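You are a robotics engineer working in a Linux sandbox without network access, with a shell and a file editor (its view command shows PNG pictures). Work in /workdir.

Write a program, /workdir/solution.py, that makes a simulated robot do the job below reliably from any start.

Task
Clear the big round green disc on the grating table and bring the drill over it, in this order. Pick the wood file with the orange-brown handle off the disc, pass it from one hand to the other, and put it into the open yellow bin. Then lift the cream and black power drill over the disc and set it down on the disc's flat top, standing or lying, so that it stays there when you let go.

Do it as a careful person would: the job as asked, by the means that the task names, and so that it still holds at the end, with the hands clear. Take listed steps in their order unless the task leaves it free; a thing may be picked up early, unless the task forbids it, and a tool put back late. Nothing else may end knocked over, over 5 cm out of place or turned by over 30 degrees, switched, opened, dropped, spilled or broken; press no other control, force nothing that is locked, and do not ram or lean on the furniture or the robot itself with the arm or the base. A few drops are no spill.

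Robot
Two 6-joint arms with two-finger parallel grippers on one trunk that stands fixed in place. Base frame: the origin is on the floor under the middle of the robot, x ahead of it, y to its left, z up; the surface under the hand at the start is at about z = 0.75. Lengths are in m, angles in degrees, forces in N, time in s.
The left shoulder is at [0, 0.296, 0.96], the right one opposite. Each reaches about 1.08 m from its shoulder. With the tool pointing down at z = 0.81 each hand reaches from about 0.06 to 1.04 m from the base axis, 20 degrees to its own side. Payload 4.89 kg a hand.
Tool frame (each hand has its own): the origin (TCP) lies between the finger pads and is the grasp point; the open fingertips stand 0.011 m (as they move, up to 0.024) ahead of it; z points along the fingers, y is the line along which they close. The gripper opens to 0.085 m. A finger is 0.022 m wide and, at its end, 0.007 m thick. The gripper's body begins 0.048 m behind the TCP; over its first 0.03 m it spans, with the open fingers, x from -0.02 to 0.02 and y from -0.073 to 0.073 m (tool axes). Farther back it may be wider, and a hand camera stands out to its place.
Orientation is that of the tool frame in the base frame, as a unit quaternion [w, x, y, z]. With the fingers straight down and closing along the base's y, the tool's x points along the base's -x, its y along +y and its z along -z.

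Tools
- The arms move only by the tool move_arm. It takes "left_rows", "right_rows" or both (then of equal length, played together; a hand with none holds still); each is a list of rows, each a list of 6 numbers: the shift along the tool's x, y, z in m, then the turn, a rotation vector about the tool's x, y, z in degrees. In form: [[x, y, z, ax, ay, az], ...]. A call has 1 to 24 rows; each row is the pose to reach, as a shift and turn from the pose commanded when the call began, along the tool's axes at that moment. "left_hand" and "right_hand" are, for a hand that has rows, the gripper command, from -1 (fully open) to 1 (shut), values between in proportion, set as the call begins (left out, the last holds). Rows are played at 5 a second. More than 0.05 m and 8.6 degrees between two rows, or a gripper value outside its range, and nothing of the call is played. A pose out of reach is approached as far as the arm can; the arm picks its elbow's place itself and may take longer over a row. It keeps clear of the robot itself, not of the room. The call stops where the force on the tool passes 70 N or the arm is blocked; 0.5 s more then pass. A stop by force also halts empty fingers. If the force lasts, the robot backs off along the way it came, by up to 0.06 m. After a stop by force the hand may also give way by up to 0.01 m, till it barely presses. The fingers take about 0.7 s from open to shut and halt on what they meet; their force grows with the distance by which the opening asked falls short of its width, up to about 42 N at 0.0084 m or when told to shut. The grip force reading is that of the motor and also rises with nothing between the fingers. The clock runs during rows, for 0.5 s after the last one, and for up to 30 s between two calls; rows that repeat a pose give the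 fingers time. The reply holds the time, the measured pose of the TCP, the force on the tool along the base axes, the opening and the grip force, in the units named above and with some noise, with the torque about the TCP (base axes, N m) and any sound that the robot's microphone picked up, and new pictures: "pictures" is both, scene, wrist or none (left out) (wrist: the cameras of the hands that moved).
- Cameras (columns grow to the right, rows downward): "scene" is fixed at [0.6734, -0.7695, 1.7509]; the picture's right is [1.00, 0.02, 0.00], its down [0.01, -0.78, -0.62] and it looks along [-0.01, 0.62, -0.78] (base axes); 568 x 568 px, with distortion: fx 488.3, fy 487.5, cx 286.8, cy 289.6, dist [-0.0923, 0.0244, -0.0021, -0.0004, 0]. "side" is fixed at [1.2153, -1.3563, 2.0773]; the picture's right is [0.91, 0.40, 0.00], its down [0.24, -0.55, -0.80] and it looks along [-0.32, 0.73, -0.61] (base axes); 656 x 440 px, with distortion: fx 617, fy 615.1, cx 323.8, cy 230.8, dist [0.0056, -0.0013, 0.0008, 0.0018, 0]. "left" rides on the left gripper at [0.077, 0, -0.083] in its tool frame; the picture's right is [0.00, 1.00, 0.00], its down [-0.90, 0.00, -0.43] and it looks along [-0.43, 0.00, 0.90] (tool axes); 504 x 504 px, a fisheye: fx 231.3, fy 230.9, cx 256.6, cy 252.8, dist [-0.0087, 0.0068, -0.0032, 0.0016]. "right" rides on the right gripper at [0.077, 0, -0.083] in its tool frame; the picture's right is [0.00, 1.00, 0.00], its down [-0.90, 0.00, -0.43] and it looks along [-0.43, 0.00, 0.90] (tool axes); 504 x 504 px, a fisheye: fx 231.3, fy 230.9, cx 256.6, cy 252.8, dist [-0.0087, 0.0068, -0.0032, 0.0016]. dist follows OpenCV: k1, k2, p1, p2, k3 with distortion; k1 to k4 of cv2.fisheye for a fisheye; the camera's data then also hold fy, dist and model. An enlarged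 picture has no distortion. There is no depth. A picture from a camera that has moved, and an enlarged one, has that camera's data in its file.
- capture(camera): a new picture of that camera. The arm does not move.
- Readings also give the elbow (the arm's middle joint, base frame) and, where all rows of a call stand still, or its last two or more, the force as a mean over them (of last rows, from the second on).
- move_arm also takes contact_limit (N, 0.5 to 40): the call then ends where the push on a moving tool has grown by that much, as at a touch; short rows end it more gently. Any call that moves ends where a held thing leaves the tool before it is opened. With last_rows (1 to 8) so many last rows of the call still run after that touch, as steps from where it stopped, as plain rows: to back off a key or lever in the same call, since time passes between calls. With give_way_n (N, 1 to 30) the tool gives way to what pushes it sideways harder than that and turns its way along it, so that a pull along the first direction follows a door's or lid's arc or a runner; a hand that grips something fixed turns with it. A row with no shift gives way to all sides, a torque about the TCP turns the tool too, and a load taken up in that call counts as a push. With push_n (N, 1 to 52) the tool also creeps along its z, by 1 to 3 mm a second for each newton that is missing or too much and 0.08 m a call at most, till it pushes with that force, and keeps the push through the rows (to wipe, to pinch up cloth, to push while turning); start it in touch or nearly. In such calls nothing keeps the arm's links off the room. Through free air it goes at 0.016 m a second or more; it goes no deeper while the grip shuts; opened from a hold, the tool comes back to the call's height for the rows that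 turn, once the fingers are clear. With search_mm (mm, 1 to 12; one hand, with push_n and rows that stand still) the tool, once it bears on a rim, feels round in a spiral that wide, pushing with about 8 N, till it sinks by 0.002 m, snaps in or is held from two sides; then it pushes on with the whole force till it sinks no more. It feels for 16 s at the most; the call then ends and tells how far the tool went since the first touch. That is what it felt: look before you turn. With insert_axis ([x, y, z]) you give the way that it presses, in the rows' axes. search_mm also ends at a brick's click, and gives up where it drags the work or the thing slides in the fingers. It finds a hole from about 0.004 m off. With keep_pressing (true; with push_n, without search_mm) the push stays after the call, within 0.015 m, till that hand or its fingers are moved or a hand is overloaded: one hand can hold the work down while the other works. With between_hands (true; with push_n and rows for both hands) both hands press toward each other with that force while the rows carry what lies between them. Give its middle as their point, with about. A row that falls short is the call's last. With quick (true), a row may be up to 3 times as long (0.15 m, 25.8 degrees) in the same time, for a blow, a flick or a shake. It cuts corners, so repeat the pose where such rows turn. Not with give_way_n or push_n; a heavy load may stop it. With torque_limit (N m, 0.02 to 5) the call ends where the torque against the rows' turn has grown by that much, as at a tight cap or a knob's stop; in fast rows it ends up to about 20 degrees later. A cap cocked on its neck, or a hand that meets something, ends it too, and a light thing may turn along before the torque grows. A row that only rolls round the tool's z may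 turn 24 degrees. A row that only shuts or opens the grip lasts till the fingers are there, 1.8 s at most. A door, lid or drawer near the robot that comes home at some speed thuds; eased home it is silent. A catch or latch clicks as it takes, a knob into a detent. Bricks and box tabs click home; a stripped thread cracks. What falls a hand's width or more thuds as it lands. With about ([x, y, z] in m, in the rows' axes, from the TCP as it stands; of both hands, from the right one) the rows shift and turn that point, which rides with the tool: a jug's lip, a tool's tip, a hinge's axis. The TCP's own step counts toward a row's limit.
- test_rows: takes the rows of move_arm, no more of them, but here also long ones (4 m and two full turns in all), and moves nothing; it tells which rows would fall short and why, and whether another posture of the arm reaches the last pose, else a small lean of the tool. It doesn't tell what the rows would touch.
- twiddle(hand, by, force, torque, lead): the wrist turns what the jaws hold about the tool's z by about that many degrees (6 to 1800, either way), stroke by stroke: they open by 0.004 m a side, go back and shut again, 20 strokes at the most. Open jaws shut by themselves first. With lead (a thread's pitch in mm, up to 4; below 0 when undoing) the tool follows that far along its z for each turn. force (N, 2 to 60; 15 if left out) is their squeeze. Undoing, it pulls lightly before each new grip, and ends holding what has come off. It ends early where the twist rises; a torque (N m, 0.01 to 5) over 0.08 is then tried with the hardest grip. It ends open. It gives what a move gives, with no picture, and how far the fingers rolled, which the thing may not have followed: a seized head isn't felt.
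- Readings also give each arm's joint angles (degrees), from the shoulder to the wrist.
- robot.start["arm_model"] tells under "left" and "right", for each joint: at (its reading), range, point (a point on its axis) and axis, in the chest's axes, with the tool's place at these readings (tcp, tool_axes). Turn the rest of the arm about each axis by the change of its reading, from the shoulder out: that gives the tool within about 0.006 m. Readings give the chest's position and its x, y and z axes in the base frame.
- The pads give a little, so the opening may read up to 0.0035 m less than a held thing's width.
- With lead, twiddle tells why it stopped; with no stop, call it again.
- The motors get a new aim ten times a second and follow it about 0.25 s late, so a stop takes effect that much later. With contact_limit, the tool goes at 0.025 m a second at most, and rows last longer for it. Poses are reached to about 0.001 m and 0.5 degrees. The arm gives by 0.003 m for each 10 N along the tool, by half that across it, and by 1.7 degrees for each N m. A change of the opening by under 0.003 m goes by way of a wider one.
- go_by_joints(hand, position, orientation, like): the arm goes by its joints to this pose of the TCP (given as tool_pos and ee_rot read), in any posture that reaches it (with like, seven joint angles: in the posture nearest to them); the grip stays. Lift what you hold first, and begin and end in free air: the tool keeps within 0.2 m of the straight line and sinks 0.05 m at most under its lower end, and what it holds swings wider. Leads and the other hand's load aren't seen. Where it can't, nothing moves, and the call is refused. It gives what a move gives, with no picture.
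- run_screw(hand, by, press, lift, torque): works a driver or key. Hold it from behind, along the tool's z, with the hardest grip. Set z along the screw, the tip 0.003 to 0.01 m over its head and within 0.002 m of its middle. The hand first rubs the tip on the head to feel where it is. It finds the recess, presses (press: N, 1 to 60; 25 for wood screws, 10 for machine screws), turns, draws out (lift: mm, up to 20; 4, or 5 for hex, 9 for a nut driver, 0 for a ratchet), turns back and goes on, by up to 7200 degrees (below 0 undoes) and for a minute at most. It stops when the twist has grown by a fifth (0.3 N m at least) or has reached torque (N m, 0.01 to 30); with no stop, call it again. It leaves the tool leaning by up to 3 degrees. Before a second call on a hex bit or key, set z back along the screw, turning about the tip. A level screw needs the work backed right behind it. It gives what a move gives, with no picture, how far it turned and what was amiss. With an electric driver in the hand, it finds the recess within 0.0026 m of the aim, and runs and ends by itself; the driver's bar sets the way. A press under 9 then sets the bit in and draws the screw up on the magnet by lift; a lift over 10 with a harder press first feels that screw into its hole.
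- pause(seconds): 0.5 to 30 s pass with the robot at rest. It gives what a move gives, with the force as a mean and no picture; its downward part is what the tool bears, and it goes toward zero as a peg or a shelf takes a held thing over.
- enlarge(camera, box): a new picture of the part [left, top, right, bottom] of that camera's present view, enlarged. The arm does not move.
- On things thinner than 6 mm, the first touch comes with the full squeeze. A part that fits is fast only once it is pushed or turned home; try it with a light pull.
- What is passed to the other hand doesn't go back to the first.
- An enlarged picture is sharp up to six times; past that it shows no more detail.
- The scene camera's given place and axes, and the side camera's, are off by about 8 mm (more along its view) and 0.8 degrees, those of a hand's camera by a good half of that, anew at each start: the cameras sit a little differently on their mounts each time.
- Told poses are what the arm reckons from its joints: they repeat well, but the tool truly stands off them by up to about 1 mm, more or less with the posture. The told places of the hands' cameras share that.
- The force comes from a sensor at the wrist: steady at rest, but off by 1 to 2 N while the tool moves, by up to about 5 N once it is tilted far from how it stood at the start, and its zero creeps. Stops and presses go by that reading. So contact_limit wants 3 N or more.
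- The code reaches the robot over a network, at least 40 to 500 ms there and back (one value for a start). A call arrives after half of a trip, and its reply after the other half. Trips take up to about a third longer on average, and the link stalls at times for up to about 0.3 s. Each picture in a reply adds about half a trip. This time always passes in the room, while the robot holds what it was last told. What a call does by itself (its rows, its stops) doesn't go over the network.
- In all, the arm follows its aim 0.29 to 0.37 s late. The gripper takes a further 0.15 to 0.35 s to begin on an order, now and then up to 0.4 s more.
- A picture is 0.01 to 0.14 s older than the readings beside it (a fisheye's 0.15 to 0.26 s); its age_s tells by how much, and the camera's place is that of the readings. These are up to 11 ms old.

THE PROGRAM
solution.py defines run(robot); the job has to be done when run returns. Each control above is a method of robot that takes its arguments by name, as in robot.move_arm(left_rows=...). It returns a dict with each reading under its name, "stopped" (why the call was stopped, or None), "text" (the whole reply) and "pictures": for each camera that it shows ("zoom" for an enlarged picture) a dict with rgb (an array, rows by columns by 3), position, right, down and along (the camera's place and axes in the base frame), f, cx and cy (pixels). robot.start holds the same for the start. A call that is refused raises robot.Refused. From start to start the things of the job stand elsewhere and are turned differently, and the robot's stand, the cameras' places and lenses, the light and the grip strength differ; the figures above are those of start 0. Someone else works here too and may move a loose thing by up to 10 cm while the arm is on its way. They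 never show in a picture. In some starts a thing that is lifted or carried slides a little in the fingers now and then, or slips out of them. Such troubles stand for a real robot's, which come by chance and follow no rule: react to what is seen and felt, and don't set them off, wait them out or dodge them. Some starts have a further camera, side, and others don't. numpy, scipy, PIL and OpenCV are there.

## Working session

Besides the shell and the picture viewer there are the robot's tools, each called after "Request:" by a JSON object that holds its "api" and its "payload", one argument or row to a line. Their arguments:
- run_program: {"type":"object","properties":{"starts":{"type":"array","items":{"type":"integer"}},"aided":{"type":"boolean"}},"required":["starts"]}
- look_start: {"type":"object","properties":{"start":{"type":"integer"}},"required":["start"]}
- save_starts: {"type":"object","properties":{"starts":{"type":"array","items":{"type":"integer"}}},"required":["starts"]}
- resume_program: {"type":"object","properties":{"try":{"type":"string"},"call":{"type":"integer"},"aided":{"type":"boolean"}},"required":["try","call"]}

Start 0 reads:
clock: 0.0
left_tool_pos: [0.4677, 0.076, 1.1982]
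left_ee_rot: [0.0, 0.0, 1.0, 0.0]
left_contact_force: [0.0, 0.0, 0.0]
left_torque: [0.0, 0.0, 0.0]
left_grip_width: 0.0852
left_grip_force: 0.1
left_joint angles: [25.6, 3.8, 0.0, 77.9, 81.7, 90.0, 25.6]
left_elbow: [0.083, 0.4011, 1.384]
right_tool_pos: [0.4631, -0.3168, 1.2277]
right_ee_rot: [0.0, 0.001, 1.0, 0.0]
right_contact_force: [0.0, 0.0, 0.0]
right_torque: [0.0, 0.0, 0.0]
right_grip_width: 0.0852
right_grip_force: 0.2
right_joint angles: [-4.4, -11.8, 0.0, 88.0, 76.2, 90.0, -4.3]
right_elbow: [-0.0261, -0.4061, 1.376]
chest position: [0.0, -0.0001, 0.9599]
chest axes: [[1.0, 0.0, 0.0], [0.0, 1.0, 0.0], [0.0, 0.0, 1.0]]
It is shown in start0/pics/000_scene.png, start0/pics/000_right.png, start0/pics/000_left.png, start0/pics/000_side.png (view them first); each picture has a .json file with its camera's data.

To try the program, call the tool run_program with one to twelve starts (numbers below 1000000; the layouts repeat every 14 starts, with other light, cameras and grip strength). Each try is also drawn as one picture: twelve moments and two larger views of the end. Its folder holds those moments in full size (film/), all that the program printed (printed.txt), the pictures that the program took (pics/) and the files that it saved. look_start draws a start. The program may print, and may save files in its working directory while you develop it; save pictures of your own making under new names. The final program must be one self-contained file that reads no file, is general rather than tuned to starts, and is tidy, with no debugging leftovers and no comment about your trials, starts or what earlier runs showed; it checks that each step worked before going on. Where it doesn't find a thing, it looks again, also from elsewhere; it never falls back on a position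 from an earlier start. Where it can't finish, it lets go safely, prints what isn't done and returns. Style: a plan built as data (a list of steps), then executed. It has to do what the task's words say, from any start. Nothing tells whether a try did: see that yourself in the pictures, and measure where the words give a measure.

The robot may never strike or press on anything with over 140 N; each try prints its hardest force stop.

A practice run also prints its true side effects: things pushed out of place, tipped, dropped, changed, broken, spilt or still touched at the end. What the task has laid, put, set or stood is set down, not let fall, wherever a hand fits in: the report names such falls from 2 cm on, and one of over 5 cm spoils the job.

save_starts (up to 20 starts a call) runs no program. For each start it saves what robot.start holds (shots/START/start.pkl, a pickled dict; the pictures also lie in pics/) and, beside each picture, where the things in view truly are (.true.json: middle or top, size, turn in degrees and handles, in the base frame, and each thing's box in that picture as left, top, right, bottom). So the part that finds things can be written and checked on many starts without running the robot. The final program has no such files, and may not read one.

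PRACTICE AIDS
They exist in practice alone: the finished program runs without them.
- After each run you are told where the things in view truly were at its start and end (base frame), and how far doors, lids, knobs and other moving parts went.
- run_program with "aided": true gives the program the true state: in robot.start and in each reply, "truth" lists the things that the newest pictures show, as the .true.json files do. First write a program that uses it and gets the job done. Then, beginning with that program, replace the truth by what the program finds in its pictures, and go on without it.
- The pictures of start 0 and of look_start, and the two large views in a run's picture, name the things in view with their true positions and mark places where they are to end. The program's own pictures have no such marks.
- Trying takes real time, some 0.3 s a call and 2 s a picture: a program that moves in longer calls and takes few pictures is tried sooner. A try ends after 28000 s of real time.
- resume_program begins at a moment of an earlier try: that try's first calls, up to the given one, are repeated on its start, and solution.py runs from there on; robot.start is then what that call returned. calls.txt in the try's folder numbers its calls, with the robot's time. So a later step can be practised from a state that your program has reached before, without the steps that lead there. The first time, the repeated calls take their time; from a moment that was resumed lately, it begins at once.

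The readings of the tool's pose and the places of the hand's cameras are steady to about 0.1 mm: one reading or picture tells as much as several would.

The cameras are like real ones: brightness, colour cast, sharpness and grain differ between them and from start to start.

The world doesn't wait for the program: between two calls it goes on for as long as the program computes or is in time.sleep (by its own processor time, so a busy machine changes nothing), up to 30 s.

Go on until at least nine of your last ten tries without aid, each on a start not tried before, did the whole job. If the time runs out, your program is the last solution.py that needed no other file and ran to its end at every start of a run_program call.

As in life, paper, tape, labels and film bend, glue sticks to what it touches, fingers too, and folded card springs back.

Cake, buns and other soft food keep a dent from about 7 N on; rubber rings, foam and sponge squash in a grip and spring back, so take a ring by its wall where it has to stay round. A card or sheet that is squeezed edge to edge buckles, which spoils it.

```bash
cd /workdir; ls -laR . | head -60; cat start0/pics/*.json; nproc; free -g; python3 -c "import cv2, scipy, numpy; print(cv2.__version__, scipy.__version__, numpy.__version__)"; python3 --version; pip list 2>/dev/null
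```

```text
.:
total 16
drwxr-xr-x  4 agent agent 4096 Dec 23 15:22 .
drwxr-xr-x 22 root  root  4096 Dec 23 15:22 ..
drwxr-xr-x  2 agent agent 4096 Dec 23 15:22 pics
drwxr-xr-x  3 agent agent 4096 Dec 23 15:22 start0

./pics:
total 8
drwxr-xr-x 2 agent agent 4096 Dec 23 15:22 .
drwxr-xr-x 4 agent agent 4096 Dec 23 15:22 ..

./start0:
total 12
drwxr-xr-x 3 agent agent 4096 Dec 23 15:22 .
drwxr-xr-x 4 agent agent 4096 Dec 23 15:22 ..
drwxr-xr-x 2 agent agent 4096 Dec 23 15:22 pics

./start0/pics:
total 1648
drwxr-xr-x 2 agent agent   4096 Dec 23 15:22 .
drwxr-xr-x 3 agent agent   4096 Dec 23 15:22 ..
-rw-r--r-- 1 agent agent    270 Jan  1  1970 000_left.json
-rw-r--r-- 1 agent agent 315629 Jan  1  1970 000_left.png
-rw-r--r-- 1 agent agent    273 Jan  1  1970 000_right.json
-rw-r--r-- 1 agent agent 392113 Jan  1  1970 000_right.png
-rw-r--r-- 1 agent agent    276 Jan  1  1970 000_scene.json
-rw-r--r-- 1 agent agent 460083 Jan  1  1970 000_scene.png
-rw-r--r-- 1 agent agent    274 Jan  1  1970 000_side.json
-rw-r--r-- 1 agent agent 484320 Jan  1  1970 000_side.png
{"position": [0.3899, 0.0758, 1.2812], "right": [-0.0006, 1.0, -0.001], "down": [0.9033, 0.001, 0.429], "along": [0.429, -0.0007, -0.9033], "f": 231.3, "cx": 256.6, "cy": 252.8, "fy": 230.9, "dist": [-0.0087, 0.0068, -0.0032, 0.0016], "model": "fisheye", "age_s": 0.199}{"position": [0.3858, -0.3167, 1.311], "right": [0.0002, 1.0, -0.0015], "down": [0.9027, 0.0005, 0.4302], "along": [0.4302, -0.0015, -0.9027], "f": 231.3, "cx": 256.6, "cy": 252.8, "fy": 230.9, "dist": [-0.0087, 0.0068, -0.0032, 0.0016], "model": "fisheye", "age_s": 0.237}{"position": [0.6734, -0.7695, 1.7509], "right": [0.9998, 0.0174, 0.0], "down": [0.0136, -0.7829, -0.622], "along": [-0.0108, 0.6219, -0.783], "f": 488.3, "cx": 286.8, "cy": 289.6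, "fy": 487.5, "dist": [-0.0923, 0.0244, -0.0021, -0.0004, 0], "model": "radial", "age_s": 0.045}{"position": [1.2153, -1.3563, 2.0773], "right": [0.9146, 0.4044, 0.0], "down": [0.2448, -0.5536, -0.796], "along": [-0.3219, 0.728, -0.6053], "f": 617.0, "cx": 323.8, "cy": 230.8, "fy": 615.1, "dist": [0.0056, -0.0013, 0.0008, 0.0018, 0], "model": "radial", "age_s": 0.022}2
               total        used        free      shared  buff/cache   available
Mem:               3           0           3           0           0           3
Swap:              0           0           0
4.12.0 1.16.1 2.3.5
Python 3.13.15
```

View /workdir/start0/pics/000_scene.png

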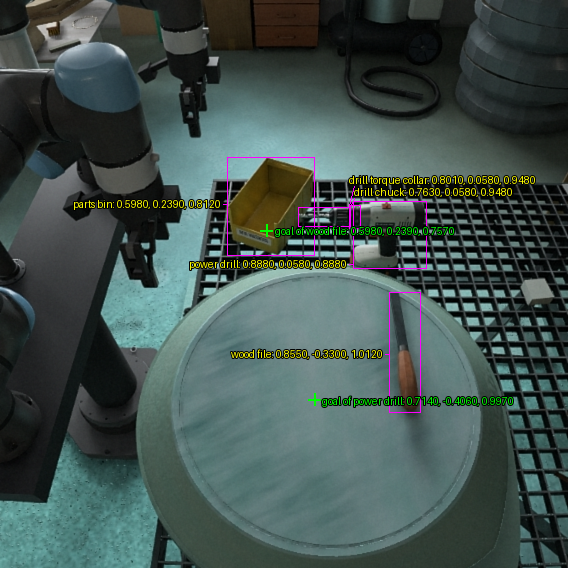

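View /workdir/start0/pics/000_right.png

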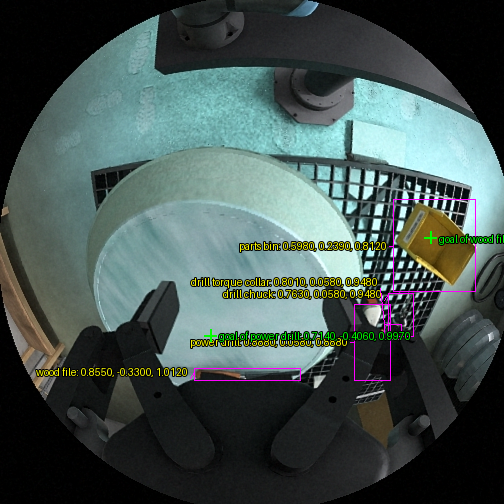

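View /workdir/start0/pics/000_left.png

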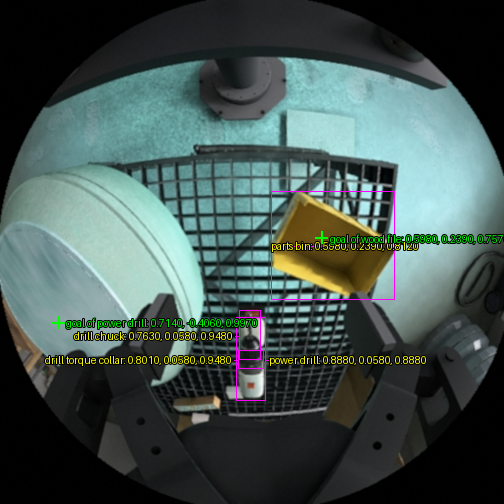

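View /workdir/start0/pics/000_side.png

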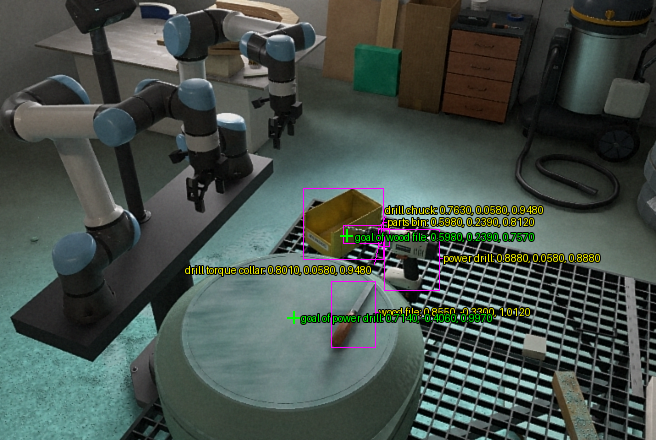

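Request:
{"api": "save_starts", "payload": {
  "starts": [0,1,2,3,4,5,6,7,8,9,10,11,12,13,14,15,16,17,18,19]
}}

```text
shots/0: start.pkl, pics/000_scene.true.json, pics/000_right.true.json, pics/000_left.true.json, pics/000_side.true.json
shots/1: start.pkl, pics/000_scene.true.json, pics/000_right.true.json, pics/000_left.true.json, pics/000_side.true.json
shots/2: start.pkl, pics/000_scene.true.json, pics/000_right.true.json, pics/000_left.true.json, pics/000_side.true.json
shots/3: start.pkl, pics/000_scene.true.json, pics/000_right.true.json, pics/000_left.true.json, pics/000_side.true.json
shots/4: start.pkl, pics/000_scene.true.json, pics/000_right.true.json, pics/000_left.true.json, pics/000_side.true.json
shots/5: start.pkl, pics/000_scene.true.json, pics/000_right.true.json, pics/000_left.true.json, pics/000_side.true.json
shots/6: start.pkl, pics/000_scene.true.json, pics/000_right.true.json, pics/000_left.true.json, pics/000_side.true.json
shots/7: start.pkl, pics/000_scene.true.json, pics/000_right.true.json, pics/000_left.true.json, pics/000_side.true.json
shots/8: start.pkl, pics/000_scene.true.json, pics/000_right.true.json, pics/000_left.true.json, pics/000_side.true.json
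shots/9: start.pkl, pics/000_scene.true.json, pics/000_right.true.json, pics/000_left.true.json, pics/000_side.true.json
shots/10: start.pkl, pics/000_scene.true.json, pics/000_right.true.json, pics/000_left.true.json, pics/000_side.true.json
shots/11: start.pkl, pics/000_scene.true.json, pics/000_right.true.json, pics/000_left.true.json, pics/000_side.true.json
shots/12: start.pkl, pics/000_scene.true.json, pics/000_right.true.json, pics/000_left.true.json, pics/000_side.true.json
shots/13: start.pkl, pics/000_scene.true.json, pics/000_right.true.json, pics/000_left.true.json, pics/000_side.true.json
shots/14: start.pkl, pics/000_scene.true.json, pics/000_right.true.json, pics/000_left.true.json, pics/000_side.true.json
shots/15: start.pkl, pics/000_scene.true.json, pics/000_right.true.json, pics/000_left.true.json, pics/000_side.true.json
shots/16: start.pkl, pics/000_scene.true.json, pics/000_right.true.json, pics/000_left.true.json, pics/000_side.true.json
shots/17: start.pkl, pics/000_scene.true.json, pics/000_right.true.json, pics/000_left.true.json, pics/000_side.true.json
shots/18: start.pkl, pics/000_scene.true.json, pics/000_right.true.json, pics/000_left.true.json, pics/000_side.true.json
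shots/19: start.pkl, pics/000_scene.true.json, pics/000_right.true.json, pics/000_left.true.json, pics/000_side.true.json
```

```bash
cd /workdir; ls shots/0 shots/0/pics; cat shots/0/pics/000_scene.true.json; echo; python3 -c "
import pickle
s=pickle.load(open('shots/0/start.pkl','rb'))
for k,v in s.items():
    if k=='pictures':
        for c,p in v.items(): print(c,{a:(b if a!='rgb' else b.shape) for a,b in p.items()})
    else: print(k,repr(v))
"
```

```text
shots/0:
pics
start.pkl

shots/0/pics:
000_left.json
000_left.png
000_left.true.json
000_right.json
000_right.png
000_right.true.json
000_scene.json
000_scene.png
000_scene.true.json
000_side.json
000_side.png
000_side.true.json
{"time_s": 0.0, "things": [{"name": "wood file", "centre": [0.855, -0.33, 1.012], "size": [0.245, 0.03, 0.03], "yaw": 89.0, "tilt": 4, "foot_top_z": [0.995, 1.029], "box": [389, 292, 420, 412]}, {"name": "parts bin", "centre": [0.598, 0.239, 0.812], "size": [0.15, 0.235, 0.125], "yaw": -24.0, "tilt": 0, "foot_top_z": [0.75, 0.875], "handles": [[0.551, 0.134, 0.815]], "box": [227, 157, 314, 255]}, {"name": "power drill", "centre": [0.888, 0.058, 0.888], "size": [0.152, 0.07, 0.183], "yaw": 180.0, "tilt": 180, "foot_top_z": [0.797, 0.98], "handles": [[0.892, 0.058, 0.86]], "box": [353, 201, 426, 268]}, {"name": "green disc top", "top": [0.714, -0.406, 0.997], "size": [0.32, 0.32], "yaw": 0.0}, {"name": "drill chuck", "centre": [0.763, 0.058, 0.948], "moves": "turns", "axis": [-1.0, 0.0, 0.0], "pivot": [0.78, 0.058, 0.948], "now": 0.0, "shut_open": [0.0, 360.0], "box": [298, 207, 350, 226]}, {"name": "drill torque collar", "centre": [0.801, 0.058, 0.948], "handles": [[0.8, 0.058, 0.948]], "moves": "turns", "axis": [-1.0, 0.0, 0.0], "pivot": [0.81, 0.058, 0.948], "now": 240.0, "shut_open":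 [0.0, 240.0], "box": [349, 205, 360, 228]}]}
stopped None
text 'clock: 0.0\nleft_tool_pos: [0.4677, 0.076, 1.1982]\nleft_ee_rot: [0.0, 0.0, 1.0, 0.0]\nleft_contact_force: [0.0, 0.0, 0.0]\nleft_torque: [0.0, 0.0, 0.0]\nleft_grip_width: 0.0852\nleft_grip_force: 0.1\nleft_joint angles: [25.6, 3.8, 0.0, 77.9, 81.7, 90.0, 25.6]\nleft_elbow: [0.083, 0.4011, 1.384]\nright_tool_pos: [0.4631, -0.3168, 1.2277]\nright_ee_rot: [0.0, 0.001, 1.0, 0.0]\nright_contact_force: [0.0, 0.0, 0.0]\nright_torque: [0.0, 0.0, 0.0]\nright_grip_width: 0.0852\nright_grip_force: 0.2\nright_joint angles: [-4.4, -11.8, 0.0, 88.0, 76.2, 90.0, -4.3]\nright_elbow: [-0.0261, -0.4061, 1.376]\nchest position: [0.0, -0.0001, 0.9599]\nchest axes: [[1.0, 0.0, 0.0], [0.0, 1.0, 0.0], [0.0, 0.0, 1.0]]'
clock 0.0
left_tool_pos [0.4677, 0.076, 1.1982]
left_ee_rot [0.0, 0.0, 1.0, 0.0]
left_contact_force [0.0, 0.0, 0.0]
left_torque [0.0, 0.0, 0.0]
left_grip_width 0.0852
left_grip_force 0.1
left_joint angles [25.6, 3.8, 0.0, 77.9, 81.7, 90.0, 25.6]
left_elbow [0.083, 0.4011, 1.384]
right_tool_pos [0.4631, -0.3168, 1.2277]
right_ee_rot [0.0, 0.001, 1.0, 0.0]
right_contact_force [0.0, 0.0, 0.0]
right_torque [0.0, 0.0, 0.0]
right_grip_width 0.0852
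right_grip_force 0.2
right_joint angles [-4.4, -11.8, 0.0, 88.0, 76.2, 90.0, -4.3]
right_elbow [-0.0261, -0.4061, 1.376]
chest position [0.0, -0.0001, 0.9599]
chest axes [[1.0, 0.0, 0.0], [0.0, 1.0, 0.0], [0.0, 0.0, 1.0]]
scene {'position': array([ 0.6734, -0.7695,  1.7509]), 'right': array([0.9998, 0.0174, 0.    ]), 'down': array([ 0.0136, -0.7829, -0.622 ]), 'along': array([-0.0108,  0.6219, -0.783 ]), 'f': 488.3, 'cx': 286.8, 'cy': 289.6, 'fy': 487.5, 'dist': array([-0.0923,  0.0244, -0.0021, -0.0004,  0.    ]), 'model': 'radial', 'age_s': 0.045, 'rgb': (568, 568, 3)}
right {'position': array([ 0.3858, -0.3167,  1.311 ]), 'right': array([ 2.0e-04,  1.0e+00, -1.5e-03]), 'down': array([9.027e-01, 5.000e-04, 4.302e-01]), 'along': array([ 0.4302, -0.0015, -0.9027]), 'f': 231.3, 'cx': 256.6, 'cy': 252.8, 'fy': 230.9, 'dist': array([-0.0087,  0.0068, -0.0032,  0.0016]), 'model': 'fisheye', 'age_s': 0.237, 'rgb': (504, 504, 3)}
left {'position': array([0.3899, 0.0758, 1.2812]), 'right': array([-6.e-04,  1.e+00, -1.e-03]), 'down': array([0.9033, 0.001 , 0.429 ]), 'along': array([ 4.290e-01, -7.000e-04, -9.033e-01]), 'f': 231.3, 'cx': 256.6, 'cy': 252.8, 'fy': 230.9, 'dist': array([-0.0087,  0.0068, -0.0032,  0.0016]), 'model': 'fisheye', 'age_s': 0.199, 'rgb': (504, 504, 3)}
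side {'position': array([ 1.2153, -1.3563,  2.0773]), 'right': array([0.9146, 0.4044, 0.    ]), 'down': array([ 0.2448, -0.5536, -0.796 ]), 'along': array([-0.3219,  0.728 , -0.6053]), 'f': 617.0, 'cx': 323.8, 'cy': 230.8, 'fy': 615.1, 'dist': array([ 0.0056, -0.0013,  0.0008,  0.0018,  0.    ]), 'model': 'radial', 'age_s': 0.022, 'rgb': (440, 656, 3)}
arm_model {'left': {'at': [25.61, 3.84, 0.0, 77.9, 81.71, 89.97, 25.59], 'range': [[-170.0, 170.0], [-95.0, 112.0], [0.0, 0.0], [2.0, 164.0], [-66.0, 273.0], [-170.0, 170.0], [-175.0, 175.0]], 'point': [[0.06, 0.42, 0.0], [0.0004, 0.2956, 0.0], [0.0004, 0.2956, 0.0], [0.0827, 0.4014, 0.424], [0.4325, 0.2337, 0.4804], [0.3776, 0.1192, 0.4804], [0.4677, 0.076, 0.3803]], 'axis': [[0.0, 0.0, -1.0], [0.4322, 0.9018, 0.0], [0.0, 0.0, 0.0], [0.4322, 0.9018, 0.0], [-0.4322, -0.9018, 0.0], [0.9018, -0.4322, -0.0005], [0.0006, 0.0002, 1.0]], 'slides': [False, False, False, False, False, False, False], 'tcp': [0.4676, 0.0759, 0.2383], 'tool_axes': [[-1.0, 0.0003, 0.0006], [0.0003, 1.0, -0.0002], [-0.0006, -0.0002, -1.0]]}, 'right': {'at': [-4.4, -11.79, 0.0, 87.96, 76.2, 90.03, -4.35], 'range': [[-170.0, 170.0], [-95.0, 112.0], [0.0, 0.0], [2.0, 164.0], [-66.0, 273.0], [-170.0, 170.0], [-175.0, 175.0]], 'point': [[0.06, -0.42, 0.0], [0.0706, -0.2824, 0.0], [0.0706, -0.2824, 0.0], [-0.026, -0.4064, 0.416], [0.3535, -0.4356, 0.5097], [0.3632, -0.3089, 0.5097], [0.463, -0.3167, 0.4097]], 'axis': [[0.0, 0.0, 1.0], [0.0767, 0.9971, 0.0], [0.0, 0.0, 0.0], [0.0767, 0.9971, 0.0], [-0.0767, -0.9971, 0.0], [-0.9971, 0.0767, -0.0004], [0.0003, -0.0005, -1.0]], 'slides': [False, False, False, False, False, False, False], 'tcp': [0.463, -0.3167, 0.2677], 'tool_axes': [[-1.0, 0.0009, -0.0003], [0.0009, 1.0, -0.0005], [0.0003, -0.0005, -1.0]]}}
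```

```bash
cd /workdir; mkdir -p dev; cat > dev/mont.py <<'E'
import pickle,sys,numpy as np,cv2
cam=sys.argv[1]; ids=[int(a) for a in sys.argv[3:]]
ims=[]
for i in ids:
    s=pickle.load(open(f'shots/{i}/start.pkl','rb'))
    if cam in s['pictures']:
        im=s['pictures'][cam]['rgb'][:,:,::-1].copy()
    else: im=np.zeros((568,568,3),np.uint8)
    o=np.zeros((600,660 if cam=='side' else 600,3),np.uint8); im=im[:600,:o.shape[1]]; o[:im.shape[0],:im.shape[1]]=im
    cv2.putText(o,str(i),(5,25),0,0.9,(0,255,255),2); ims.append(o)
while len(ims)%3: ims.append(ims[0]*0)
cv2.imwrite(sys.argv[2],np.vstack([np.hstack(ims[i:i+3]) for i in range(0,len(ims),3)]))
E
python3 dev/mont.py scene dev/m1.png 0 1 2 3 4 5; python3 dev/mont.py scene dev/m2.png 6 7 8 9 10 11;  python3 dev/mont.py scene dev/m3.png 12 13 14 15 16 17
```

```text
(no output)
```

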